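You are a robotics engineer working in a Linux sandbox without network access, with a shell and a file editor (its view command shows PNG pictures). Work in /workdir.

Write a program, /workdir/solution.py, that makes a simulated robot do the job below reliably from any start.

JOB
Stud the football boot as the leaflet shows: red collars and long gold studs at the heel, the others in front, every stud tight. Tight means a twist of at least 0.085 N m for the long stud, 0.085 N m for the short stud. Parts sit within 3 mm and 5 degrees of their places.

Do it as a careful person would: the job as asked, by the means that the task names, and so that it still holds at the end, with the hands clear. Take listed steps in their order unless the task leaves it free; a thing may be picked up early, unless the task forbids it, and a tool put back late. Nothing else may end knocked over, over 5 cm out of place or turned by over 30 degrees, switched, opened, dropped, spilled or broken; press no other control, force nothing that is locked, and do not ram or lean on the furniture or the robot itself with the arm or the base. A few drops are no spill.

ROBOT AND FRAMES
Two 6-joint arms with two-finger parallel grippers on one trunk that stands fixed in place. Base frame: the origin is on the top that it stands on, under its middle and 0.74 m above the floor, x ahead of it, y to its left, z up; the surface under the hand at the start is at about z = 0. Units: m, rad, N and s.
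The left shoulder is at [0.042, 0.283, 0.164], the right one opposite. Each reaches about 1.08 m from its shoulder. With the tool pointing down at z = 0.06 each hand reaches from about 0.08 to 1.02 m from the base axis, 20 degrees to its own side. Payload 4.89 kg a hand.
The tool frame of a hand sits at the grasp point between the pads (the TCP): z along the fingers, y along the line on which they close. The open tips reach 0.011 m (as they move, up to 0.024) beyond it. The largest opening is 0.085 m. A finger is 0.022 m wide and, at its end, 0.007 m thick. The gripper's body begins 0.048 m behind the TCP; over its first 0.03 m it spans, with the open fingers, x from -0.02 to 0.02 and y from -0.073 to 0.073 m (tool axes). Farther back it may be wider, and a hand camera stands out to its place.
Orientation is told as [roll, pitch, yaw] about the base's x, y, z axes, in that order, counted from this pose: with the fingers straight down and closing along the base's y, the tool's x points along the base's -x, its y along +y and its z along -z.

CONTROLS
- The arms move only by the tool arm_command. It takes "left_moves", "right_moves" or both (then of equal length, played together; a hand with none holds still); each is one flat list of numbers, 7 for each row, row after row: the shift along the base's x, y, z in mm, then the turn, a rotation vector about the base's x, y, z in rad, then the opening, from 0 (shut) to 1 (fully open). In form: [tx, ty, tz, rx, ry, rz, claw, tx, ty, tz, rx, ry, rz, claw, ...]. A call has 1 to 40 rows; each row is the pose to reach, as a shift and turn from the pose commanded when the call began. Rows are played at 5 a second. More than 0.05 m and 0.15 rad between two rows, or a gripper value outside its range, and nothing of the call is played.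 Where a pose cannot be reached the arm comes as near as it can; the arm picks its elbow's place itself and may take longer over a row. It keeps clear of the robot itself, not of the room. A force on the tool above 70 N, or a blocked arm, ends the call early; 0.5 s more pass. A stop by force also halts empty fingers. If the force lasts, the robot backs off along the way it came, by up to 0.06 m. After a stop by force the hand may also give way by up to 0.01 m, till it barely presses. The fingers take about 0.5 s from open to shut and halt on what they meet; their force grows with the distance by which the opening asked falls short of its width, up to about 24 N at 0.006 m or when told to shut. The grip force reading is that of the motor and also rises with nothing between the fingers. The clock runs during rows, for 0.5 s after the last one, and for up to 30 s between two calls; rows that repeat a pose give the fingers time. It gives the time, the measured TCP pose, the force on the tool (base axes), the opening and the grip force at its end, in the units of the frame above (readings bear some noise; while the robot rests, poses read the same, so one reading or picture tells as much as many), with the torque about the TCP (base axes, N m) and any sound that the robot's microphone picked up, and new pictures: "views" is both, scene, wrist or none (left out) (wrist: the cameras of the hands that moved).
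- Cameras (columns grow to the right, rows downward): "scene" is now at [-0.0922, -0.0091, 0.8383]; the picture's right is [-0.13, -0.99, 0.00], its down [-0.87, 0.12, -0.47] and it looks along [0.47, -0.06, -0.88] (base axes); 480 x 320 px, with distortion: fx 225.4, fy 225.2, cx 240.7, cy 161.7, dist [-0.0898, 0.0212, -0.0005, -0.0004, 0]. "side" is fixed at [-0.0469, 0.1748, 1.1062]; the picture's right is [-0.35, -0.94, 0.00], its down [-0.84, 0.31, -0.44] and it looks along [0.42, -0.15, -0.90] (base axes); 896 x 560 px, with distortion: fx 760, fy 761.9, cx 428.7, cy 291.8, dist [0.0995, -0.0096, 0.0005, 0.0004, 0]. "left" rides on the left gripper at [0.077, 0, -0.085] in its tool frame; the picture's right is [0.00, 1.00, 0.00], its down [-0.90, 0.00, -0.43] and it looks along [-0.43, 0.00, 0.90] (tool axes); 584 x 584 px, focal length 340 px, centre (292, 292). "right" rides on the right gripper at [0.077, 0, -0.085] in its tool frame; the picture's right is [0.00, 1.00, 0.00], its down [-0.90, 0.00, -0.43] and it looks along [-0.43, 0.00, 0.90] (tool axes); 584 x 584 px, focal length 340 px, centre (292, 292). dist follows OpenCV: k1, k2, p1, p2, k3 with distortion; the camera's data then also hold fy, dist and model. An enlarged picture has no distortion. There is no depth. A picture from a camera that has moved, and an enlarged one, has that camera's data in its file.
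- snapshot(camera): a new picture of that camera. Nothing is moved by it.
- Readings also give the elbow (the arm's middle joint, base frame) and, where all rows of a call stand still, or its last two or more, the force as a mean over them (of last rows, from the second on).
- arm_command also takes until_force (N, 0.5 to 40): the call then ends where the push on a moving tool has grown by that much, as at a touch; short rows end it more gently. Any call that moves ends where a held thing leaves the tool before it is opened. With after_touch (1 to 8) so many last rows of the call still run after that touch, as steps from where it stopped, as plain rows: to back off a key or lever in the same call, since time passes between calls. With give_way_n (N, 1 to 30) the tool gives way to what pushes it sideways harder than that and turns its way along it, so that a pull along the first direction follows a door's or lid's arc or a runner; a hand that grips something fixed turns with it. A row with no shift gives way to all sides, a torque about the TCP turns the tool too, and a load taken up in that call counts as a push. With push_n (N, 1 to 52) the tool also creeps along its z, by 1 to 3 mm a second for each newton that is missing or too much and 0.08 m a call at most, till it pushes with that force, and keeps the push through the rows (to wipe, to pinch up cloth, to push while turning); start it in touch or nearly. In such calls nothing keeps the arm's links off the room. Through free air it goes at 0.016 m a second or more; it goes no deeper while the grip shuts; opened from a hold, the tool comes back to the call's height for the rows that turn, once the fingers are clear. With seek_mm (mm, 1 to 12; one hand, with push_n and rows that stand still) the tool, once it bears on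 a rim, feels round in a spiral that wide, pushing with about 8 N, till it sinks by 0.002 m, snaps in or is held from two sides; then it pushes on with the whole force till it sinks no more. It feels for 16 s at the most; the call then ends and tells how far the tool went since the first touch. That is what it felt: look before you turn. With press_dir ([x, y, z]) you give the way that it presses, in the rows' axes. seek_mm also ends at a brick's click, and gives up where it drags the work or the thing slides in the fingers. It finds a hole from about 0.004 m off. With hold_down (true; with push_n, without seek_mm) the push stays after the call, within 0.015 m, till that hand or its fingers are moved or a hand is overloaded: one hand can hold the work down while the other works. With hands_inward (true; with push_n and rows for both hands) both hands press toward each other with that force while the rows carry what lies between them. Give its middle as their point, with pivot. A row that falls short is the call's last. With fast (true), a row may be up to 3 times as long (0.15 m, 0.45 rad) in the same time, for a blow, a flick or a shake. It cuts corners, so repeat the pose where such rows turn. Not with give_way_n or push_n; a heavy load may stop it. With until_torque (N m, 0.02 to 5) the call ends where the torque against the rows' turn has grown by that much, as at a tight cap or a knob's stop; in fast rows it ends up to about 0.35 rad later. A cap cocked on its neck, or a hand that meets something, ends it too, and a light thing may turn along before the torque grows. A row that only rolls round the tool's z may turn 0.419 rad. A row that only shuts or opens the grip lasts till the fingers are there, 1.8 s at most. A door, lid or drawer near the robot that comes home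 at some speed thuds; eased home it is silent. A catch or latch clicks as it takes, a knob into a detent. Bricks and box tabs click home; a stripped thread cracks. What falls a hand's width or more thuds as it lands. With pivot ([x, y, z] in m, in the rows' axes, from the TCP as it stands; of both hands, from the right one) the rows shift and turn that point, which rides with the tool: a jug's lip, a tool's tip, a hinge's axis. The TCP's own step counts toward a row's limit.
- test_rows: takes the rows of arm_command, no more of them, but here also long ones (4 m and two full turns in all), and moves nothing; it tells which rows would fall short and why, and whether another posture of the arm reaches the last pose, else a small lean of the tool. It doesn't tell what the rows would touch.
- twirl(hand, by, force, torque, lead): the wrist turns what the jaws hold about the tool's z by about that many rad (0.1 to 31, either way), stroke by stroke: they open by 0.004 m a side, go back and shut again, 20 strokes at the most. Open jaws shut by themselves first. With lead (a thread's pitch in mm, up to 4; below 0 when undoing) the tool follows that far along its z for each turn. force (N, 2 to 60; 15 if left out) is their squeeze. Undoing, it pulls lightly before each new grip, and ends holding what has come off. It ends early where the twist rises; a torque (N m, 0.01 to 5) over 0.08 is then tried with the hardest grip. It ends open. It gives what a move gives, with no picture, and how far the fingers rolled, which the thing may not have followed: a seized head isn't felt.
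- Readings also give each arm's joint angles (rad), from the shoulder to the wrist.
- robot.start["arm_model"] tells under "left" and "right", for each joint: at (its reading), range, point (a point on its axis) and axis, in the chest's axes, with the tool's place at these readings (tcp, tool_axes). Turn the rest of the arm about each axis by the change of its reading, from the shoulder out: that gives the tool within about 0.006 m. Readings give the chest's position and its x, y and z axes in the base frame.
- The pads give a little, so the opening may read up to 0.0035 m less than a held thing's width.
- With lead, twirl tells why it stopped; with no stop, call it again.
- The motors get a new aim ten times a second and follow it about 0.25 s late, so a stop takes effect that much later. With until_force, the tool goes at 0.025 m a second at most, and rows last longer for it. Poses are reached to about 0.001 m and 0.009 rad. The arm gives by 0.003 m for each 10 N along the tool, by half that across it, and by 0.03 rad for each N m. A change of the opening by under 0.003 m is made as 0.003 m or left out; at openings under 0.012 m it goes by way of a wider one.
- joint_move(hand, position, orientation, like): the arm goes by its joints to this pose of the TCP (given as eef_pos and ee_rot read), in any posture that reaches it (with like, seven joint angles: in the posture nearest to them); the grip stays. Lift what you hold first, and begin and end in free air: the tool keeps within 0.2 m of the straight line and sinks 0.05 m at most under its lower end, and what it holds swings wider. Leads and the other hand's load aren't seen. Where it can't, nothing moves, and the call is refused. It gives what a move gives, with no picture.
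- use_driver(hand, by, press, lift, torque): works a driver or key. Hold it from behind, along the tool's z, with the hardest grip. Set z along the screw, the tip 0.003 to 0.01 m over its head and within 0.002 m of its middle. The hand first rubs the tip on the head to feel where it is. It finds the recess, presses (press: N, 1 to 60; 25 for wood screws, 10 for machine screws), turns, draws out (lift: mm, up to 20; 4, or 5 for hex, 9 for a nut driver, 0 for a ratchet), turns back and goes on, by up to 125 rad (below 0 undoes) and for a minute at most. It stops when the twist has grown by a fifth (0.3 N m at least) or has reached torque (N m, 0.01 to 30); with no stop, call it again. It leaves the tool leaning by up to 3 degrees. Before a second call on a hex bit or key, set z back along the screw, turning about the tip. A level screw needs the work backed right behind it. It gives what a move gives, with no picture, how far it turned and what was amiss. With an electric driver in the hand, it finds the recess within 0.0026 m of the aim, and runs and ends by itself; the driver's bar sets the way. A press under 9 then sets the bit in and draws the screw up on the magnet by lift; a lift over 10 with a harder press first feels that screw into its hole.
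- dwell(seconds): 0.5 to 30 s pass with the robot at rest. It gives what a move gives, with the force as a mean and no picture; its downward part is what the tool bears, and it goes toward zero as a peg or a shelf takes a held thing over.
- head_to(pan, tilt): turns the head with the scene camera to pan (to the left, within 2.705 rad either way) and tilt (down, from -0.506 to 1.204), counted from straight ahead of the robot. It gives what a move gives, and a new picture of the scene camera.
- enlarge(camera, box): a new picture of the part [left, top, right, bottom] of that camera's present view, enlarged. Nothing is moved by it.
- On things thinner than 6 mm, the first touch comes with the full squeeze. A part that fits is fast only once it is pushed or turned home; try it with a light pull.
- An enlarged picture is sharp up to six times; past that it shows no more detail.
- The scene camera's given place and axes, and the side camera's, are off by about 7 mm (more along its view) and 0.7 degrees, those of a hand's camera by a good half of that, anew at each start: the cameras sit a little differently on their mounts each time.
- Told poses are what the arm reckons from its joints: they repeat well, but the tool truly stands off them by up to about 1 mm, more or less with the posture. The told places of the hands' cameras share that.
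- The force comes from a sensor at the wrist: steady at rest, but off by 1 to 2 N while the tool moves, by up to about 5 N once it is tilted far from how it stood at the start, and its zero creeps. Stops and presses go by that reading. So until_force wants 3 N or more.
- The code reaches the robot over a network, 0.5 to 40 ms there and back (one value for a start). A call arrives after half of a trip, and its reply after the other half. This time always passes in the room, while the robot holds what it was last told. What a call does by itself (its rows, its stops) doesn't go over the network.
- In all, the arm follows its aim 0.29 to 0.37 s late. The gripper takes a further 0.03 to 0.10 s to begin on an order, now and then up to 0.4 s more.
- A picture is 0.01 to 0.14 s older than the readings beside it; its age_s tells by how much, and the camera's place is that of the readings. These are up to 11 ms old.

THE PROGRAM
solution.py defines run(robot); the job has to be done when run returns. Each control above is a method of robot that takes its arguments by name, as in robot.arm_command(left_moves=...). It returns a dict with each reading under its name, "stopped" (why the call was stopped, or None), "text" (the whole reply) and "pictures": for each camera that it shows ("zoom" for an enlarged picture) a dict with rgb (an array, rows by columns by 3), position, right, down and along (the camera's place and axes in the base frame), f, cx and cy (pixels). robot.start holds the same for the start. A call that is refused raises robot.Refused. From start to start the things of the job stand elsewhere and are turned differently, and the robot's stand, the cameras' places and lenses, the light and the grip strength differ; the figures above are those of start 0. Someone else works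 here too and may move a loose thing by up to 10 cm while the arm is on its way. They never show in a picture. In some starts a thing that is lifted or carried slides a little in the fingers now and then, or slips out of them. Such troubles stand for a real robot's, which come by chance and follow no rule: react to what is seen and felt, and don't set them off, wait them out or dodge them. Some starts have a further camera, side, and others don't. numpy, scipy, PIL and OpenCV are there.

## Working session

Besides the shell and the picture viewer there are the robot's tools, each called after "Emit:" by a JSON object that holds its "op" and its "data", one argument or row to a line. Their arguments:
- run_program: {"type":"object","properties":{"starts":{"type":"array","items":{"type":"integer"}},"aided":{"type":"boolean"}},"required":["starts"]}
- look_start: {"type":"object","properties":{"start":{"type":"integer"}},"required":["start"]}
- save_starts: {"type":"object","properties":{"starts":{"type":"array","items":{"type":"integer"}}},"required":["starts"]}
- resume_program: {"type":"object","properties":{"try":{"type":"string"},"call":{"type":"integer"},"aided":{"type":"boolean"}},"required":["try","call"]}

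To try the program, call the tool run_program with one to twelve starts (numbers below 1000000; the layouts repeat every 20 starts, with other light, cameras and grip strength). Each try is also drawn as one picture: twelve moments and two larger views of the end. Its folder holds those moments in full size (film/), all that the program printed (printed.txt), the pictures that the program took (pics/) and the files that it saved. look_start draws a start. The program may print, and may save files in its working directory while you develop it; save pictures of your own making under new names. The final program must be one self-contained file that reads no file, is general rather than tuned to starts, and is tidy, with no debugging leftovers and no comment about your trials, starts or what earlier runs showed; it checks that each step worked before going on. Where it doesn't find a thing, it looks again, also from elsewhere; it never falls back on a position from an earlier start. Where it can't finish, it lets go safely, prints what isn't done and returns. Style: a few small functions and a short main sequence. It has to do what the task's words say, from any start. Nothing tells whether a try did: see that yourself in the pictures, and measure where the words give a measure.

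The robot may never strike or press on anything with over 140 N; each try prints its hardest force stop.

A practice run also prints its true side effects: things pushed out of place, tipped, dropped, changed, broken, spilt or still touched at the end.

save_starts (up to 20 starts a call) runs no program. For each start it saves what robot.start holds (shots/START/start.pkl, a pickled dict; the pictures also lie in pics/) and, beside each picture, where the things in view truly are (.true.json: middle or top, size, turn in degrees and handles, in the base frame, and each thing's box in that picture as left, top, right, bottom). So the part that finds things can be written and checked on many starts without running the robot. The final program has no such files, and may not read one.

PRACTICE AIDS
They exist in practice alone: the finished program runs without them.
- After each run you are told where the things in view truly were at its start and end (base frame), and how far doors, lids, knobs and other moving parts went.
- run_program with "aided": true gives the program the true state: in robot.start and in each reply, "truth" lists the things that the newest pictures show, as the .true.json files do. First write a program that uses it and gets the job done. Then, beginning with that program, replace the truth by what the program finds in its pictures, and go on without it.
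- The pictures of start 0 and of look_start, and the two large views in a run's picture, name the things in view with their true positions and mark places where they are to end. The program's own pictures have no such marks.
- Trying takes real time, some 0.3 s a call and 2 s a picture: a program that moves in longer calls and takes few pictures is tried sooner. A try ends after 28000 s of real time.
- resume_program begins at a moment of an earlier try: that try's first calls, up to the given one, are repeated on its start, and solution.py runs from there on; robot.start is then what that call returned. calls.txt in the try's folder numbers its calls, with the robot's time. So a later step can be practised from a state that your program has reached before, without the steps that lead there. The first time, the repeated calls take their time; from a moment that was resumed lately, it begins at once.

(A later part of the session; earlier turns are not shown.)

Emit:
{"op": "run_program", "data": {
  "starts": [200,201,202,203,204,205,206,207,208,212,215,219],
  "aided": true
}}

```text
start 200: the program ran to its end; ended at 360 s after 138 calls; force stops 0; side effects: none; picture: runs/022_start200/film.png
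truly, at the start (base frame, m): football boot middle [0.306, -0.011, 0.086], turned -74.0 degrees; red stud collar middle [0.31, 0.272, 0.014], turned -91.0 degrees; red stud collar middle [0.249, 0.183, 0.014], turned -91.0 degrees; yellow stud collar middle [0.25, 0.273, 0.014], turned -91.0 degrees; yellow stud collar middle [0.25, 0.228, 0.014], turned -91.0 degrees; yellow stud collar middle [0.31, 0.227, 0.014], turned -91.0 degrees; yellow stud collar middle [0.309, 0.182, 0.014], turned -91.0 degrees; long stud middle [0.26, -0.289, 0.025], turned -87.0 degrees; long stud middle [0.322, -0.331, 0.025], turned -87.0 degrees; short stud middle [0.258, -0.244, 0.023], turned -87.0 degrees; short stud middle [0.318, -0.241, 0.023], turned -87.0 degrees; short stud middle [0.32, -0.286, 0.023], turned -87.0 degrees; short stud middle [0.262, -0.333, 0.023], turned -87.0 degrees; boot leaflet middle [0.514, 0.36, 0.133], turned -91.0 degrees
truly, at the end (base frame, m): football boot middle [0.306, -0.011, 0.086], turned -75.0 degrees; red stud collar middle [0.26, 0.078, 0.17], turned -69.0 degrees; red stud collar middle [0.301, 0.089, 0.169], turned -61.0 degrees; yellow stud collar middle [0.25, 0.273, 0.014], turned -91.0 degrees; yellow stud collar middle [0.25, 0.228, 0.014], turned -91.0 degrees; yellow stud collar middle [0.31, 0.227, 0.014], turned -91.0 degrees; yellow stud collar middle [0.309, 0.182, 0.014], turned -91.0 degrees; long stud middle [0.3, 0.089, 0.178], turned 82.0 degrees; long stud middle [0.322, -0.331, 0.025], turned -87.0 degrees; short stud middle [0.258, -0.244, 0.023], turned -87.0 degrees; short stud middle [0.318, -0.241, 0.023], turned -87.0 degrees; short stud middle [0.32, -0.286, 0.023], turned -87.0 degrees; short stud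 middle [0.262, -0.333, 0.023], turned -87.0 degrees; collar board middle [0.28, 0.228, 0.005], turned -91.0 degrees; boot leaflet middle [0.514, 0.36, 0.133], turned -91.0 degrees; stud board middle [0.29, -0.287, 0.01], turned -87.0 degrees
Traceback (most recent call last):
  File "solution.py", line 599, in run
    _run(_Spy(robot))
    ~~~~^^^^^^^^^^^^^
  File "solution.py", line 545, in run
    if not mount(hand, kind, boot, k):
           ~~~~~^^^^^^^^^^^^^^^^^^^^^
  File "solution.py", line 591, in mount
    return _mount(hand, kind, boot, k)
  File "solution.py", line 520, in mount
    done = is_collar(kind) or tighten(hand, socket)
                              ~~~~~~~^^^^^^^^^^^^^^
  File "solution.py", line 613, in tighten
    y0, zero = yaw(), hand.robot.last['right_torque'][2]
                      ~~~~~~~~~~~~~~~^^^^^^^^^^^^^^^^
KeyError: 'right_torque'
real time 532
red collar for socket 2: it does not go over its socket

start 201: the program ran to its end; ended at 341 s after 131 calls; force stops 0; side effects: none; picture: runs/022_start201/film.png
truly, at the start (base frame, m): football boot middle [0.352, 0.093, 0.086], turned -82.0 degrees; red stud collar middle [0.348, 0.377, 0.014], turned -171.0 degrees; red stud collar middle [0.324, 0.275, 0.014], turned -49.0 degrees; yellow stud collar middle [0.305, 0.375, 0.014], turned -90.0 degrees; yellow stud collar middle [0.305, 0.33, 0.014], turned -90.0 degrees; yellow stud collar middle [0.365, 0.33, 0.014], turned -90.0 degrees; yellow stud collar middle [0.365, 0.285, 0.014], turned -90.0 degrees; long stud middle [0.309, -0.192, 0.025], turned -88.0 degrees; long stud middle [0.371, -0.234, 0.025], turned -88.0 degrees; short stud middle [0.308, -0.147, 0.023], turned -88.0 degrees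; short stud middle [0.368, -0.145, 0.023], turned -88.0 degrees; short stud middle [0.369, -0.19, 0.023], turned -88.0 degrees; short stud middle [0.311, -0.237, 0.023], turned -88.0 degrees; boot leaflet middle [0.57, 0.38, 0.133], turned -91.0 degrees; collar board middle [0.335, 0.33, 0.005], turned -90.0 degrees
truly, at the end (base frame, m): football boot middle [0.353, 0.093, 0.086], turned -82.0 degrees; red stud collar middle [0.319, 0.188, 0.17], turned -171.0 degrees; red stud collar middle [0.361, 0.193, 0.169], turned -20.0 degrees; yellow stud collar middle [0.305, 0.375, 0.014], turned -90.0 degrees; yellow stud collar middle [0.305, 0.33, 0.014], turned -90.0 degrees; yellow stud collar middle [0.365, 0.33, 0.014], turned -90.0 degrees; yellow stud collar middle [0.365, 0.285, 0.014], turned -90.0 degrees; long stud middle [0.361, 0.193, 0.178], turned 86.0 degrees; long stud middle [0.371, -0.235, 0.025], turned -88.0 degrees; short stud middle [0.308, -0.147, 0.023], turned -88.0 degrees; short stud middle [0.368, -0.145, 0.023], turned -88.0 degrees; short stud middle [0.369, -0.19, 0.023], turned -88.0 degrees; short stud middle [0.311, -0.237, 0.023], turned -88.0 degrees; collar board middle [0.335, 0.33, 0.005], turned -90.0 degrees; boot leaflet middle [0.57, 0.38, 0.133], turned -91.0 degrees; stud board middle [0.339, -0.191, 0.01], turned -88.0 degrees
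Traceback (most recent call last):
  File "solution.py", line 599, in run
    _run(_Spy(robot))
    ~~~~^^^^^^^^^^^^^
  File "solution.py", line 545, in run
    if not mount(hand, kind, boot, k):
           ~~~~~^^^^^^^^^^^^^^^^^^^^^
  File "solution.py", line 591, in mount
    return _mount(hand, kind, boot, k)
  File "solution.py", line 520, in mount
    done = is_collar(kind) or tighten(hand, socket)
                              ~~~~~~~^^^^^^^^^^^^^^
  File "solution.py", line 613, in tighten
    y0, zero = yaw(), hand.robot.last['right_torque'][2]
                      ~~~~~~~~~~~~~~~^^^^^^^^^^^^^^^^
KeyError: 'right_torque'
real time 483

start 202: the program ran to its end; ended at 332 s after 130 calls; force stops 0; side effects: none; picture: runs/022_start202/film.png
truly, at the start (base frame, m): football boot middle [0.284, 0.022, 0.086], turned -98.0 degrees; red stud collar middle [0.315, 0.325, 0.014], turned -90.0 degrees; red stud collar middle [0.255, 0.235, 0.014], turned -90.0 degrees; yellow stud collar middle [0.255, 0.325, 0.014], turned -90.0 degrees; yellow stud collar middle [0.243, 0.273, 0.014], turned -170.0 degrees; yellow stud collar middle [0.315, 0.28, 0.014], turned -90.0 degrees; yellow stud collar middle [0.315, 0.235, 0.014], turned -90.0 degrees; long stud middle [0.248, -0.238, 0.025], turned -91.0 degrees; long stud middle [0.307, -0.283, 0.025], turned -91.0 degrees; short stud middle [0.248, -0.193, 0.023], turned -91.0 degrees; short stud middle [0.308, -0.193, 0.023], turned -91.0 degrees; short stud middle [0.308, -0.238, 0.023], turned -91.0 degrees; short stud middle [0.247, -0.283, 0.023], turned -91.0 degrees; boot leaflet middle [0.494, 0.334, 0.133], turned -97.0 degrees; stud board middle [0.278, -0.238, 0.01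], turned -91.0 degrees
truly, at the end (base frame, m): football boot middle [0.285, 0.022, 0.086], turned -98.0 degrees; red stud collar middle [0.32, 0.116, 0.169], turned -90.0 degrees; red stud collar middle [0.278, 0.122, 0.17], turned -90.0 degrees; yellow stud collar middle [0.255, 0.325, 0.014], turned -90.0 degrees; yellow stud collar middle [0.243, 0.273, 0.014], turned -170.0 degrees; yellow stud collar middle [0.315, 0.28, 0.014], turned -90.0 degrees; yellow stud collar middle [0.315, 0.235, 0.014], turned -90.0 degrees; long stud middle [0.248, -0.238, 0.025], turned -91.0 degrees; long stud middle [0.319, 0.116, 0.178], turned 87.0 degrees; short stud middle [0.248, -0.193, 0.023], turned -91.0 degrees; short stud middle [0.308, -0.193, 0.023], turned -91.0 degrees; short stud middle [0.308, -0.238, 0.023], turned -91.0 degrees; short stud middle [0.247, -0.283, 0.023], turned -91.0 degrees; collar board middle [0.285, 0.28, 0.005], turned -90.0 degrees; boot leaflet middle [0.494, 0.334, 0.133], turned -97.0 degrees; stud board middle [0.278, -0.238, 0.01], turned -91.0 degrees
Traceback (most recent call last):
  File "solution.py", line 599, in run
    _run(_Spy(robot))
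    ~~~~^^^^^^^^^^^^^
  File "solution.py", line 545, in run
    if not mount(hand, kind, boot, k):
           ~~~~~^^^^^^^^^^^^^^^^^^^^^
  File "solution.py", line 591, in mount
    return _mount(hand, kind, boot, k)
  File "solution.py", line 520, in mount
    done = is_collar(kind) or tighten(hand, socket)
                              ~~~~~~~^^^^^^^^^^^^^^
  File "solution.py", line 613, in tighten
    y0, zero = yaw(), hand.robot.last['right_torque'][2]
                      ~~~~~~~~~~~~~~~^^^^^^^^^^^^^^^^
KeyError: 'right_torque'
real time 500

start 203: the program ran to its end; ended at 365 s after 143 calls; force stops 0; side effects: none; picture: runs/022_start203/film.png
truly, at the start (base frame, m): football boot middle [0.287, 0.008, 0.086], turned 157.0 degrees; red stud collar middle [0.317, 0.306, 0.014], turned -95.0 degrees; red stud collar middle [0.249, 0.222, 0.014], turned -95.0 degrees; yellow stud collar middle [0.257, 0.312, 0.014], turned -95.0 degrees; yellow stud collar middle [0.253, 0.267, 0.014], turned -95.0 degrees; yellow stud collar middle [0.313, 0.262, 0.014], turned -95.0 degrees; yellow stud collar middle [0.308, 0.217, 0.014], turned -95.0 degrees; long stud middle [0.259, -0.219, 0.025], turned -84.0 degrees; long stud middle [0.323, -0.258, 0.025], turned -84.0 degrees; short stud middle [0.254, -0.175, 0.023], turned -84.0 degrees; short stud middle [0.314, -0.169, 0.023], turned -84.0 degrees; short stud middle [0.319, -0.214, 0.023], turned -84.0 degrees; short stud middle [0.263, -0.264, 0.023], turned -84.0 degrees; boot leaflet middle [0.488, 0.351, 0.133], turned -88.0 degrees
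truly, at the end (base frame, m): football boot middle [0.287, 0.008, 0.086], turned 157.0 degrees; red stud collar middle [0.386, -0.012, 0.17], turned -119.0 degrees; red stud collar middle [0.369, -0.05, 0.169], turned -95.0 degrees; yellow stud collar middle [0.257, 0.312, 0.014], turned -95.0 degrees; yellow stud collar middle [0.253, 0.267, 0.014], turned -95.0 degrees; yellow stud collar middle [0.313, 0.262, 0.014], turned -95.0 degrees; yellow stud collar middle [0.308, 0.217, 0.014], turned -95.0 degrees; long stud middle [0.369, -0.05, 0.178], turned 83.0 degrees; long stud middle [0.323, -0.258, 0.025], turned -84.0 degrees; short stud middle [0.254, -0.175, 0.023], turned -84.0 degrees; short stud middle [0.314, -0.169, 0.023], turned -84.0 degrees; short stud middle [0.319, -0.214, 0.023], turned -84.0 degrees; short stud middle [0.263, -0.264, 0.023], turned -84.0 degrees; stud board middle [0.289, -0.217, 0.01], turned -84.0 degrees; collar board middle [0.283, 0.264, 0.005], turned -95.0 degrees; boot leaflet middle [0.488, 0.351, 0.133], turned -88.0 degrees
Traceback (most recent call last):
  File "solution.py", line 599, in run
    _run(_Spy(robot))
    ~~~~^^^^^^^^^^^^^
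  File "solution.py", line 545, in run
    if not mount(hand, kind, boot, k):
           ~~~~~^^^^^^^^^^^^^^^^^^^^^
  File "solution.py", line 591, in mount
    return _mount(hand, kind, boot, k)
  File "solution.py", line 520, in mount
    done = is_collar(kind) or tighten(hand, socket)
                              ~~~~~~~^^^^^^^^^^^^^^
  File "solution.py", line 613, in tighten
    y0, zero = yaw(), hand.robot.last['right_torque'][2]
                      ~~~~~~~~~~~~~~~^^^^^^^^^^^^^^^^
KeyError: 'right_torque'
real time 522
red collar for socket 2: the fingers missed it

start 204: the program ran to its end; ended at 336 s after 133 calls; force stops 0; side effects: none; picture: runs/022_start204/film.png
truly, at the start (base frame, m): football boot middle [0.275, 0.132, 0.086], turned -74.0 degrees; red stud collar middle [0.312, 0.441, 0.014], turned -4.0 degrees; red stud collar middle [0.255, 0.335, 0.014], turned -90.0 degrees; yellow stud collar middle [0.255, 0.425, 0.014], turned -90.0 degrees; yellow stud collar middle [0.255, 0.38, 0.014], turned -90.0 degrees; yellow stud collar middle [0.301, 0.373, 0.014], turned -25.0 degrees; yellow stud collar middle [0.315, 0.335, 0.014], turned -90.0 degrees; long stud middle [0.257, -0.112, 0.025], turned -97.0 degrees; long stud middle [0.311, -0.164, 0.025], turned -97.0 degrees; short stud middle [0.263, -0.068, 0.023], turned -97.0 degrees; short stud middle [0.322, -0.075, 0.023], turned -97.0 degrees; short stud middle [0.317, -0.12, 0.023], turned -97.0 degrees; short stud middle [0.251, -0.157, 0.023], turned -97.0 degrees; stud board middle [0.287, -0.116, 0.01], turned -97.0 degrees
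truly, at the end (base frame, m): football boot middle [0.275, 0.132, 0.086], turned -74.0 degrees; red stud collar middle [0.229, 0.221, 0.17], turned -3.0 degrees; red stud collar middle [0.269, 0.232, 0.169], turned -100.0 degrees; yellow stud collar middle [0.255, 0.425, 0.014], turned -90.0 degrees; yellow stud collar middle [0.255, 0.38, 0.014], turned -90.0 degrees; yellow stud collar middle [0.301, 0.373, 0.014], turned -25.0 degrees; yellow stud collar middle [0.315, 0.335, 0.014], turned -90.0 degrees; long stud middle [0.257, -0.112, 0.025], turned -97.0 degrees; long stud middle [0.269, 0.232, 0.178], turned 84.0 degrees; short stud middle [0.263, -0.068, 0.023], turned -97.0 degrees; short stud middle [0.322, -0.075, 0.023], turned -97.0 degrees; short stud middle [0.317, -0.12, 0.023], turned -97.0 degrees; short stud middle [0.251, -0.157, 0.023], turned -97.0 degrees; collar board middle [0.285, 0.38, 0.005], turned -90.0 degrees; boot leaflet middle [0.511, 0.427, 0.133], turned -82.0 degrees; stud board middle [0.287, -0.116, 0.01], turned -97.0 degrees
Traceback (most recent call last):
  File "solution.py", line 599, in run
    _run(_Spy(robot))
    ~~~~^^^^^^^^^^^^^
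  File "solution.py", line 545, in run
    if not mount(hand, kind, boot, k):
           ~~~~~^^^^^^^^^^^^^^^^^^^^^
  File "solution.py", line 591, in mount
    return _mount(hand, kind, boot, k)
  File "solution.py", line 520, in mount
    done = is_collar(kind) or tighten(hand, socket)
                              ~~~~~~~^^^^^^^^^^^^^^
  File "solution.py", line 613, in tighten
    y0, zero = yaw(), hand.robot.last['right_torque'][2]
                      ~~~~~~~~~~~~~~~^^^^^^^^^^^^^^^^
KeyError: 'right_torque'
real time 508

start 205: the program ran to its end; ended at 332 s after 130 calls; force stops 0; side effects: none; picture: runs/022_start205/film.png
truly, at the start (base frame, m): football boot middle [0.208, 0.033, 0.086], turned -128.0 degrees; red stud collar middle [0.265, 0.325, 0.014], turned -90.0 degrees; red stud collar middle [0.205, 0.235, 0.014], turned -90.0 degrees; yellow stud collar middle [0.194, 0.344, 0.014], turned -47.0 degrees; yellow stud collar middle [0.205, 0.28, 0.014], turned -90.0 degrees; yellow stud collar middle [0.265, 0.28, 0.014], turned -90.0 degrees; yellow stud collar middle [0.263, 0.219, 0.014], turned -94.0 degrees; long stud middle [0.211, -0.238, 0.025], turned -90.0 degrees; long stud middle [0.271, -0.283, 0.025], turned -90.0 degrees; short stud middle [0.211, -0.193, 0.023], turned -90.0 degrees; short stud middle [0.271, -0.193, 0.023], turned -90.0 degrees; short stud middle [0.271, -0.238, 0.023], turned -90.0 degrees; short stud middle [0.211, -0.283, 0.023], turned -90.0 degrees; boot leaflet middle [0.464, 0.374, 0.133], turned -90.0 degrees
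truly, at the end (base frame, m): football boot middle [0.209, 0.034, 0.086], turned -128.0 degrees; red stud collar middle [0.286, 0.098, 0.169], turned -90.0 degrees; red stud collar middle [0.252, 0.124, 0.17], turned -90.0 degrees; yellow stud collar middle [0.194, 0.344, 0.014], turned -47.0 degrees; yellow stud collar middle [0.205, 0.28, 0.014], turned -90.0 degrees; yellow stud collar middle [0.265, 0.28, 0.014], turned -90.0 degrees; yellow stud collar middle [0.263, 0.219, 0.014], turned -94.0 degrees; long stud middle [0.211, -0.238, 0.025], turned -90.0 degrees; long stud middle [0.285, 0.098, 0.178], turned 83.0 degrees; short stud middle [0.211, -0.193, 0.023], turned -90.0 degrees; short stud middle [0.271, -0.193, 0.023], turned -90.0 degrees; short stud middle [0.271, -0.238, 0.023], turned -90.0 degrees; short stud middle [0.211, -0.283, 0.023], turned -90.0 degrees; collar board middle [0.235, 0.28, 0.005], turned -90.0 degrees; boot leaflet middle [0.464, 0.374, 0.133], turned -90.0 degrees; stud board middle [0.241, -0.238, 0.01], turned -90.0 degrees
Traceback (most recent call last):
  File "solution.py", line 599, in run
    _run(_Spy(robot))
    ~~~~^^^^^^^^^^^^^
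  File "solution.py", line 545, in run
    if not mount(hand, kind, boot, k):
           ~~~~~^^^^^^^^^^^^^^^^^^^^^
  File "solution.py", line 591, in mount
    return _mount(hand, kind, boot, k)
  File "solution.py", line 520, in mount
    done = is_collar(kind) or tighten(hand, socket)
                              ~~~~~~~^^^^^^^^^^^^^^
  File "solution.py", line 613, in tighten
    y0, zero = yaw(), hand.robot.last['right_torque'][2]
                      ~~~~~~~~~~~~~~~^^^^^^^^^^^^^^^^
KeyError: 'right_torque'
real time 482

start 206: the program ran to its end; ended at 334 s after 130 calls; force stops 0; side effects: none; picture: runs/022_start206/film.png
truly, at the start (base frame, m): football boot middle [0.301, -0.006, 0.086], turned -87.0 degrees; red stud collar middle [0.31, 0.329, 0.014], turned -92.0 degrees; red stud collar middle [0.248, 0.241, 0.014], turned -92.0 degrees; yellow stud collar middle [0.25, 0.331, 0.014], turned -92.0 degrees; yellow stud collar middle [0.249, 0.286, 0.014], turned -92.0 degrees; yellow stud collar middle [0.309, 0.284, 0.014], turned -92.0 degrees; yellow stud collar middle [0.308, 0.239, 0.014], turned -92.0 degrees; long stud middle [0.25, -0.245, 0.025], turned -84.0 degrees; long stud middle [0.314, -0.284, 0.025], turned -84.0 degrees; short stud middle [0.246, -0.201, 0.023], turned -84.0 degrees; short stud middle [0.305, -0.195, 0.023], turned -84.0 degrees; short stud middle [0.31, -0.239, 0.023], turned -84.0 degrees; short stud middle [0.255, -0.29, 0.023], turned -84.0 degrees; boot leaflet middle [0.516, 0.339, 0.133], turned -87.0 degrees
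truly, at the end (base frame, m): football boot middle [0.301, -0.006, 0.086], turned -87.0 degrees; red stud collar middle [0.274, 0.091, 0.17], turned -92.0 degrees; red stud collar middle [0.316, 0.094, 0.169], turned -92.0 degrees; yellow stud collar middle [0.25, 0.331, 0.014], turned -92.0 degrees; yellow stud collar middle [0.249, 0.286, 0.014], turned -92.0 degrees; yellow stud collar middle [0.309, 0.284, 0.014], turned -92.0 degrees; yellow stud collar middle [0.308, 0.239, 0.014], turned -92.0 degrees; long stud middle [0.316, 0.093, 0.178], turned 83.0 degrees; long stud middle [0.314, -0.284, 0.025], turned -84.0 degrees; short stud middle [0.246, -0.201, 0.023], turned -84.0 degrees; short stud middle [0.305, -0.195, 0.023], turned -84.0 degrees; short stud middle [0.31, -0.239, 0.023], turned -84.0 degrees; short stud middle [0.255, -0.29, 0.023], turned -84.0 degrees; collar board middle [0.279, 0.285, 0.005], turned -92.0 degrees; boot leaflet middle [0.516, 0.339, 0.133], turned -87.0 degrees; stud board middle [0.28, -0.242, 0.01], turned -84.0 degrees
Traceback (most recent call last):
  File "solution.py", line 599, in run
    _run(_Spy(robot))
    ~~~~^^^^^^^^^^^^^
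  File "solution.py", line 545, in run
    if not mount(hand, kind, boot, k):
           ~~~~~^^^^^^^^^^^^^^^^^^^^^
  File "solution.py", line 591, in mount
    return _mount(hand, kind, boot, k)
  File "solution.py", line 520, in mount
    done = is_collar(kind) or tighten(hand, socket)
                              ~~~~~~~^^^^^^^^^^^^^^
  File "solution.py", line 613, in tighten
    y0, zero = yaw(), hand.robot.last['right_torque'][2]
                      ~~~~~~~~~~~~~~~^^^^^^^^^^^^^^^^
KeyError: 'right_torque'
real time 476

start 207: the program ran to its end; ended at 340 s after 130 calls; force stops 0; side effects: none; picture: runs/022_start207/film.png
truly, at the start (base frame, m): football boot middle [0.357, 0.09, 0.086], turned -1.0 degrees; red stud collar middle [0.364, 0.3, 0.014], turned -89.0 degrees; red stud collar middle [0.306, 0.21, 0.014], turned -89.0 degrees; yellow stud collar middle [0.312, 0.304, 0.014], turned 56.0 degrees; yellow stud collar middle [0.305, 0.255, 0.014], turned -89.0 degrees; yellow stud collar middle [0.365, 0.255, 0.014], turned -89.0 degrees; yellow stud collar middle [0.366, 0.21, 0.014], turned -89.0 degrees; long stud middle [0.296, -0.219, 0.025], turned -90.0 degrees; long stud middle [0.356, -0.264, 0.025], turned -90.0 degrees; short stud middle [0.296, -0.174, 0.023], turned -90.0 degrees; short stud middle [0.356, -0.174, 0.023], turned -90.0 degrees; short stud middle [0.356, -0.219, 0.023], turned -90.0 degrees; short stud middle [0.296, -0.264, 0.023], turned -90.0 degrees; boot leaflet middle [0.568, 0.398, 0.133], turned -92.0 degrees; stud board middle [0.326, -0.219, 0.01], turned -90.0 degrees
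truly, at the end (base frame, m): football boot middle [0.356, 0.09, 0.086], turned -1.0 degrees; red stud collar middle [0.259, 0.113, 0.169], turned -89.0 degrees; red stud collar middle [0.258, 0.071, 0.17], turned -60.0 degrees; yellow stud collar middle [0.312, 0.304, 0.014], turned 56.0 degrees; yellow stud collar middle [0.305, 0.255, 0.014], turned -89.0 degrees; yellow stud collar middle [0.365, 0.255, 0.014], turned -89.0 degrees; yellow stud collar middle [0.366, 0.21, 0.014], turned -89.0 degrees; long stud middle [0.296, -0.219, 0.025], turned -90.0 degrees; long stud middle [0.259, 0.113, 0.178], turned 82.0 degrees; short stud middle [0.296, -0.174, 0.023], turned -90.0 degrees; short stud middle [0.356, -0.174, 0.023], turned -90.0 degrees; short stud middle [0.356, -0.219, 0.023], turned -90.0 degrees; short stud middle [0.296, -0.264, 0.023], turned -90.0 degrees; collar board middle [0.335, 0.255, 0.005], turned -89.0 degrees; stud board middle [0.326, -0.219, 0.01], turned -90.0 degrees; boot leaflet middle [0.568, 0.398, 0.133], turned -92.0 degrees
Traceback (most recent call last):
  File "solution.py", line 599, in run
    _run(_Spy(robot))
    ~~~~^^^^^^^^^^^^^
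  File "solution.py", line 545, in run
    if not mount(hand, kind, boot, k):
           ~~~~~^^^^^^^^^^^^^^^^^^^^^
  File "solution.py", line 591, in mount
    return _mount(hand, kind, boot, k)
  File "solution.py", line 520, in mount
    done = is_collar(kind) or tighten(hand, socket)
                              ~~~~~~~^^^^^^^^^^^^^^
  File "solution.py", line 613, in tighten
    y0, zero = yaw(), hand.robot.last['right_torque'][2]
                      ~~~~~~~~~~~~~~~^^^^^^^^^^^^^^^^
KeyError: 'right_torque'
real time 482

start 208: the program ran to its end; ended at 354 s after 130 calls; force stops 0; side effects: none; picture: runs/022_start208/film.png
truly, at the start (base frame, m): football boot middle [0.308, 0.009, 0.086], turned 167.0 degrees; red stud collar middle [0.349, 0.283, 0.014], turned -108.0 degrees; red stud collar middle [0.315, 0.185, 0.014], turned 159.0 degrees; yellow stud collar middle [0.303, 0.267, 0.014], turned -91.0 degrees; yellow stud collar middle [0.302, 0.222, 0.014], turned -91.0 degrees; yellow stud collar middle [0.362, 0.221, 0.014], turned -91.0 degrees; yellow stud collar middle [0.361, 0.176, 0.014], turned -91.0 degrees; long stud middle [0.305, -0.268, 0.025], turned -90.0 degrees; long stud middle [0.364, -0.314, 0.025], turned -90.0 degrees; short stud middle [0.305, -0.223, 0.023], turned -90.0 degrees; short stud middle [0.365, -0.224, 0.023], turned -90.0 degrees; short stud middle [0.365, -0.269, 0.023], turned -90.0 degrees; short stud middle [0.304, -0.313, 0.023], turned -90.0 degrees; boot leaflet middle [0.571, 0.339, 0.133], turned -90.0 degrees; collar board middle [0.332, 0.221, 0.005], turned -91.0 degrees; stud board middle [0.335, -0.269, 0.01], turned -90.0 degrees
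truly, at the end (base frame, m): football boot middle [0.308, 0.008, 0.086], turned 167.0 degrees; red stud collar middle [0.408, 0.007, 0.17], turned -108.0 degrees; red stud collar middle [0.398, -0.034, 0.169], turned 143.0 degrees; yellow stud collar middle [0.303, 0.267, 0.014], turned -91.0 degrees; yellow stud collar middle [0.302, 0.222, 0.014], turned -91.0 degrees; yellow stud collar middle [0.362, 0.221, 0.014], turned -91.0 degrees; yellow stud collar middle [0.361, 0.176, 0.014], turned -91.0 degrees; long stud middle [0.305, -0.268, 0.025], turned -90.0 degrees; long stud middle [0.398, -0.034, 0.178], turned 85.0 degrees; short stud middle [0.305, -0.223, 0.023], turned -90.0 degrees; short stud middle [0.365, -0.224, 0.023], turned -90.0 degrees; short stud middle [0.365, -0.269, 0.023], turned -90.0 degrees; short stud middle [0.304, -0.313, 0.023], turned -90.0 degrees; stud board middle [0.335, -0.269, 0.01], turned -90.0 degrees; collar board middle [0.332, 0.221, 0.005], turned -91.0 degrees; boot leaflet middle [0.571, 0.339, 0.133], turned -90.0 degrees
Traceback (most recent call last):
  File "solution.py", line 599, in run
    _run(_Spy(robot))
    ~~~~^^^^^^^^^^^^^
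  File "solution.py", line 545, in run
    if not mount(hand, kind, boot, k):
           ~~~~~^^^^^^^^^^^^^^^^^^^^^
  File "solution.py", line 591, in mount
    return _mount(hand, kind, boot, k)
  File "solution.py", line 520, in mount
    done = is_collar(kind) or tighten(hand, socket)
                              ~~~~~~~^^^^^^^^^^^^^^
  File "solution.py", line 613, in tighten
    y0, zero = yaw(), hand.robot.last['right_torque'][2]
                      ~~~~~~~~~~~~~~~^^^^^^^^^^^^^^^^
KeyError: 'right_torque'
real time 501

start 212: the program ran to its end; ended at 350 s after 132 calls; force stops 0; side effects: none; picture: runs/022_start212/film.png
truly, at the start (base frame, m): football boot middle [0.305, 0.008, 0.086], turned -77.0 degrees; red stud collar middle [0.322, 0.298, 0.014], turned -100.0 degrees; red stud collar middle [0.248, 0.219, 0.014], turned -100.0 degrees; yellow stud collar middle [0.263, 0.308, 0.014], turned -100.0 degrees; yellow stud collar middle [0.255, 0.263, 0.014], turned -100.0 degrees; yellow stud collar middle [0.315, 0.253, 0.014], turned -100.0 degrees; yellow stud collar middle [0.307, 0.209, 0.014], turned -100.0 degrees; long stud middle [0.25, -0.233, 0.025], turned -90.0 degrees; long stud middle [0.31, -0.278, 0.025], turned -90.0 degrees; short stud middle [0.25, -0.188, 0.023], turned -90.0 degrees; short stud middle [0.31, -0.188, 0.023], turned -90.0 degrees; short stud middle [0.31, -0.233, 0.023], turned -90.0 degrees; short stud middle [0.25, -0.278, 0.023], turned -90.0 degrees; boot leaflet middle [0.495, 0.382, 0.133], turned -91.0 degrees
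truly, at the end (base frame, m): football boot middle [0.305, 0.008, 0.086], turned -77.0 degrees; red stud collar middle [0.263, 0.098, 0.17], turned -100.0 degrees; red stud collar middle [0.303, 0.109, 0.169], turned -84.0 degrees; yellow stud collar middle [0.263, 0.308, 0.014], turned -100.0 degrees; yellow stud collar middle [0.255, 0.263, 0.014], turned -100.0 degrees; yellow stud collar middle [0.315, 0.253, 0.014], turned -100.0 degrees; yellow stud collar middle [0.307, 0.209, 0.014], turned -100.0 degrees; long stud middle [0.25, -0.233, 0.025], turned -90.0 degrees; long stud middle [0.303, 0.108, 0.178], turned 83.0 degrees; short stud middle [0.25, -0.188, 0.023], turned -90.0 degrees; short stud middle [0.31, -0.188, 0.023], turned -90.0 degrees; short stud middle [0.31, -0.233, 0.023], turned -90.0 degrees; short stud middle [0.25, -0.278, 0.023], turned -90.0 degrees; collar board middle [0.285, 0.258, 0.005], turned -100.0 degrees; boot leaflet middle [0.495, 0.382, 0.133], turned -91.0 degrees; stud board middle [0.28, -0.233, 0.01], turned -90.0 degrees
Traceback (most recent call last):
  File "solution.py", line 599, in run
    _run(_Spy(robot))
    ~~~~^^^^^^^^^^^^^
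  File "solution.py", line 545, in run
    if not mount(hand, kind, boot, k):
           ~~~~~^^^^^^^^^^^^^^^^^^^^^
  File "solution.py", line 591, in mount
    return _mount(hand, kind, boot, k)
  File "solution.py", line 520, in mount
    done = is_collar(kind) or tighten(hand, socket)
                              ~~~~~~~^^^^^^^^^^^^^^
  File "solution.py", line 613, in tighten
    y0, zero = yaw(), hand.robot.last['right_torque'][2]
                      ~~~~~~~~~~~~~~~^^^^^^^^^^^^^^^^
KeyError: 'right_torque'
real time 500

start 215: the program ran to its end; ended at 346 s after 131 calls; force stops 0; side effects: none; picture: runs/022_start215/film.png
truly, at the start (base frame, m): football boot middle [0.301, 0.004, 0.086], turned -70.0 degrees; red stud collar middle [0.307, 0.322, 0.014], turned -83.0 degrees; red stud collar middle [0.258, 0.226, 0.014], turned -83.0 degrees; yellow stud collar middle [0.248, 0.315, 0.014], turned -83.0 degrees; yellow stud collar middle [0.253, 0.271, 0.014], turned -83.0 degrees; yellow stud collar middle [0.313, 0.278, 0.014], turned -83.0 degrees; yellow stud collar middle [0.318, 0.233, 0.014], turned -83.0 degrees; long stud middle [0.255, -0.24, 0.025], turned -90.0 degrees; long stud middle [0.315, -0.285, 0.025], turned -90.0 degrees; short stud middle [0.255, -0.195, 0.023], turned -90.0 degrees; short stud middle [0.315, -0.195, 0.023], turned -90.0 degrees; short stud middle [0.315, -0.24, 0.023], turned -90.0 degrees; short stud middle [0.255, -0.285, 0.023], turned -90.0 degrees; boot leaflet middle [0.504, 0.4, 0.133], turned -91.0 degrees; stud board middle [0.285, -0.24, 0.01], turned -90.0 degrees; collar board middle [0.283, 0.274, 0.005], turned -83.0 degrees
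truly, at the end (base frame, m): football boot middle [0.301, 0.005, 0.086], turned -69.0 degrees; red stud collar middle [0.247, 0.09, 0.17], turned -62.0 degrees; red stud collar middle [0.286, 0.104, 0.169], turned -80.0 degrees; yellow stud collar middle [0.248, 0.315, 0.014], turned -83.0 degrees; yellow stud collar middle [0.253, 0.271, 0.014], turned -83.0 degrees; yellow stud collar middle [0.313, 0.278, 0.014], turned -83.0 degrees; yellow stud collar middle [0.318, 0.233, 0.014], turned -83.0 degrees; long stud middle [0.255, -0.24, 0.025], turned -90.0 degrees; long stud middle [0.286, 0.104, 0.178], turned 91.0 degrees; short stud middle [0.255, -0.195, 0.023], turned -90.0 degrees; short stud middle [0.315, -0.195, 0.023], turned -90.0 degrees; short stud middle [0.315, -0.24, 0.023], turned -90.0 degrees; short stud middle [0.255, -0.285, 0.023], turned -90.0 degrees; collar board middle [0.283, 0.274, 0.005], turned -83.0 degrees; boot leaflet middle [0.504, 0.4, 0.133], turned -91.0 degrees; stud board middle [0.285, -0.24, 0.01], turned -90.0 degrees
Traceback (most recent call last):
  File "solution.py", line 599, in run
    _run(_Spy(robot))
    ~~~~^^^^^^^^^^^^^
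  File "solution.py", line 545, in run
    if not mount(hand, kind, boot, k):
           ~~~~~^^^^^^^^^^^^^^^^^^^^^
  File "solution.py", line 591, in mount
    return _mount(hand, kind, boot, k)
  File "solution.py", line 520, in mount
    done = is_collar(kind) or tighten(hand, socket)
                              ~~~~~~~^^^^^^^^^^^^^^
  File "solution.py", line 613, in tighten
    y0, zero = yaw(), hand.robot.last['right_torque'][2]
                      ~~~~~~~~~~~~~~~^^^^^^^^^^^^^^^^
KeyError: 'right_torque'
real time 519

start 219: the program ran to its end; ended at 375 s after 156 calls; force stops 0; side effects: none; picture: runs/022_start219/film.png
truly, at the start (base frame, m): football boot middle [0.248, -0.075, 0.086], turned 106.0 degrees; red stud collar middle [0.265, 0.225, 0.014], turned -90.0 degrees; red stud collar middle [0.205, 0.135, 0.014], turned -90.0 degrees; yellow stud collar middle [0.205, 0.225, 0.014], turned -90.0 degrees; yellow stud collar middle [0.205, 0.18, 0.014], turned -90.0 degrees; yellow stud collar middle [0.265, 0.18, 0.014], turned -90.0 degrees; yellow stud collar middle [0.265, 0.135, 0.014], turned -90.0 degrees; long stud middle [0.195, -0.329, 0.025], turned -90.0 degrees; long stud middle [0.255, -0.374, 0.025], turned -90.0 degrees; short stud middle [0.195, -0.284, 0.023], turned -90.0 degrees; short stud middle [0.255, -0.284, 0.023], turned -90.0 degrees; short stud middle [0.255, -0.329, 0.023], turned -90.0 degrees; short stud middle [0.195, -0.374, 0.023], turned -90.0 degrees; boot leaflet middle [0.441, 0.304, 0.133], turned -88.0 degrees
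truly, at the end (base frame, m): football boot middle [0.247, -0.076, 0.086], turned 106.0 degrees; red stud collar middle [0.294, -0.165, 0.17], turned -90.0 degrees; red stud collar middle [0.254, -0.176, 0.169], turned -68.0 degrees; yellow stud collar middle [0.205, 0.225, 0.014], turned -90.0 degrees; yellow stud collar middle [0.205, 0.18, 0.014], turned -90.0 degrees; yellow stud collar middle [0.265, 0.18, 0.014], turned -90.0 degrees; yellow stud collar middle [0.265, 0.135, 0.014], turned -90.0 degrees; long stud middle [0.254, -0.176, 0.178], turned 24.0 degrees; long stud middle [0.255, -0.374, 0.025], turned -90.0 degrees; short stud middle [0.195, -0.284, 0.023], turned -90.0 degrees; short stud middle [0.255, -0.284, 0.023], turned -90.0 degrees; short stud middle [0.255, -0.329, 0.023], turned -90.0 degrees; short stud middle [0.195, -0.374, 0.023], turned -90.0 degrees; stud board middle [0.225, -0.329, 0.01], turned -90.0 degrees; collar board middle [0.235, 0.18, 0.005], turned -90.0 degrees; yellow duster middle [0.321, -0.578, 0.022], its own corners [[0.292, -0.624, 0.001], [0.206, -0.565, 0.001], [0.358, -0.606, 0.052], [0.38, -0.661, 0.001]], 20% lying open
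Traceback (most recent call last):
  File "solution.py", line 599, in run
    _run(_Spy(robot))
    ~~~~^^^^^^^^^^^^^
  File "solution.py", line 545, in run
    if not mount(hand, kind, boot, k):
           ~~~~~^^^^^^^^^^^^^^^^^^^^^
  File "solution.py", line 591, in mount
    return _mount(hand, kind, boot, k)
  File "solution.py", line 520, in mount
    done = is_collar(kind) or tighten(hand, socket)
                              ~~~~~~~^^^^^^^^^^^^^^
  File "solution.py", line 613, in tighten
    y0, zero = yaw(), hand.robot.last['right_torque'][2]
                      ~~~~~~~~~~~~~~~^^^^^^^^^^^^^^^^
KeyError: 'right_torque'
real time 568
red collar for socket 1: the fingers missed it
red collar for socket 1: the fingers came down on something
```

```bash
cd /workdir; for s in 200 219; do echo == $s; grep -v "^  File\|^    [_~a-z]\|Trace" runs/022_start$s/out.txt | cut -c1-210; done; grep -h "short " runs/022_*/out.txt | head; for s in runs/022_*; do echo $s $(grep twirl $s/out.txt | tail -1 | sed 's/the twist.*for//'); done
```

```text
== 200
red collar 0 call 50
   fit find_part red collar 0.89 [0.2482 0.1837 0.009 ] [-0.5 -0.3]
   fit pick red collar 0.97 [0.2489 0.1828 0.009 ] [ 0.8 -1. ]
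   fit lower socket 0.96 [0.3003 0.0885 0.165 ] [ 0.4 -0.6]
   fit set_collar red collar 0.96 [0.3005 0.0879 0.165 ] [ 0.2 -0.6]
red collar 1 call 74
   fit find_part red collar 0.92 [0.3098 0.2732 0.009 ] [0.9 0.1]
   fit pick red collar 0.97 [0.3101 0.2723 0.009 ] [ 0.3 -0.9]
   fit lower socket 0.99 [0.2595 0.0771 0.165 ] [ 0.1 -0.7]
red collar for socket 2: it does not go over its socket
   short 95 rise [ 1.4 -0.5 -2.7] 
   fit lower socket 0.97 [0.2599 0.0776 0.165 ] [ 0.5 -0.2]
   fit set_collar red collar 0.97 [0.2598 0.0778 0.165 ] [-0.1  0.2]
long stud 0 call 109
   fit find_part long stud 0.96 [ 0.2601 -0.288   0.02  ] [0.3 0.2]
   fit find_part long stud 0.97 [ 0.2601 -0.288   0.02  ] [0.3 0.2]
   fit find_part long stud 0.96 [ 0.2601 -0.288   0.02  ] [0.3 0.2]
   fit pick long stud 0.97 [ 0.26   -0.2886  0.02  ] [-0.1 -0.6]
   fit pick long stud 0.97 [ 0.26   -0.2886  0.02  ] [-0.1 -0.6]
   fit pick long stud 0.97 [ 0.26   -0.2886  0.02  ] [-0.1 -0.6]
   fit lower red collar 0.96 [0.3003 0.0885 0.165 ] [ 0.4 -0.6]
   twirl 12.566 5 None 0.2017 -1.044
   twirl 12.566 5 None 0.1997 -1.04
   twirl 8.273 5 the twist at the wrist rose to the torque asked for 0.2 0.874
           ~~~~~^^^^^^^^^^^^^^^^^^^^^
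                              ~~~~~~~^^^^^^^^^^^^^^
                      ~~~~~~~~~~~~~~~^^^^^^^^^^^^^^^^
KeyError: 'right_torque'
== 219
red collar 0 call 50
   fit find_part red collar 0.89 [0.2036 0.1353 0.009 ] [-0.3 -0.5]
   fit pick red collar 0.97 [0.2049 0.1351 0.009 ] [ 1.3 -0.2]
red collar for socket 1: the fingers missed it
   fit find_part red collar 0.78 [0.2331 0.141  0.009 ] [-0.2 -0.4]
   fit pick red collar 0.99 [0.2346 0.141  0.009 ] [1.6 0. ]
red collar for socket 1: the fingers came down on something
   fit find_part red collar 0.78 [0.2331 0.1408 0.009 ] [ 0.2 -0.2]
   fit pick red collar 1.0 [0.2346 0.1406 0.009 ] [ 1.5 -0.2]
   fit lower socket 0.97 [ 0.2554 -0.1751  0.165 ] [0.4 0.3]
   fit set_collar red collar 0.97 [ 0.2554 -0.1749  0.165 ] [-0.   0.1]
red collar 1 call 96
   fit find_part red collar 0.86 [0.2644 0.2254 0.009 ] [ 0.6 -0.1]
   fit pick red collar 0.97 [0.2649 0.2251 0.009 ] [ 0.5 -0.3]
   fit lower socket 0.97 [ 0.2956 -0.1632  0.165 ] [0.3 0.4]
   fit set_collar red collar 0.97 [ 0.2959 -0.1634  0.165 ] [ 0.3 -0.2]
long stud 0 call 123
   fit find_part long stud 1.0 [ 0.1934 -0.3288  0.02  ] [0.3 0.1]
   fit find_part long stud 1.0 [ 0.1934 -0.3288  0.02  ] [0.3 0.1]
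   fit find_part long stud 1.0 [ 0.1934 -0.3288  0.02  ] [0.3 0.1]
   fit pick long stud 1.0 [ 0.1953 -0.3289  0.02  ] [ 1.9 -0.1]
   fit pick long stud 1.0 [ 0.1953 -0.3289  0.02  ] [ 1.9 -0.1]
   fit pick long stud 1.0 [ 0.1953 -0.3289  0.02  ] [ 1.9 -0.1]
   fit lower red collar 1.0 [ 0.2555 -0.1753  0.165 ] [0.5 0. ]
   twirl 12.566 5 None 0.2013 -1.056
   twirl 12.566 5 None 0.2014 -1.063
   twirl 8.186 5 the twist at the wrist rose to the torque asked for 0.1982 0.885
           ~~~~~^^^^^^^^^^^^^^^^^^^^^
                              ~~~~~~~^^^^^^^^^^^^^^
                      ~~~~~~~~~~~~~~~^^^^^^^^^^^^^^^^
KeyError: 'right_torque'
   short 95 rise [ 1.4 -0.5 -2.7] 
runs/022_start200 twirl 8.273 5 0.2 0.874
runs/022_start201 twirl 8.238 5 0.199 0.906
runs/022_start202 twirl 8.273 5 0.1989 0.92
runs/022_start203 twirl 8.151 5 0.1986 0.953
runs/022_start204 twirl 8.098 5 0.1988 0.921
runs/022_start205 twirl 8.273 5 0.1981 0.925
runs/022_start206 twirl 8.273 5 0.1991 0.888
runs/022_start207 twirl 8.098 5 0.1995 0.918
runs/022_start208 twirl 8.133 6 0.1985 1.506
runs/022_start212 twirl 8.238 5 0.1995 0.953
runs/022_start215 twirl 7.889 5 0.199 1.066
runs/022_start219 twirl 8.186 5 0.1982 0.885
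```

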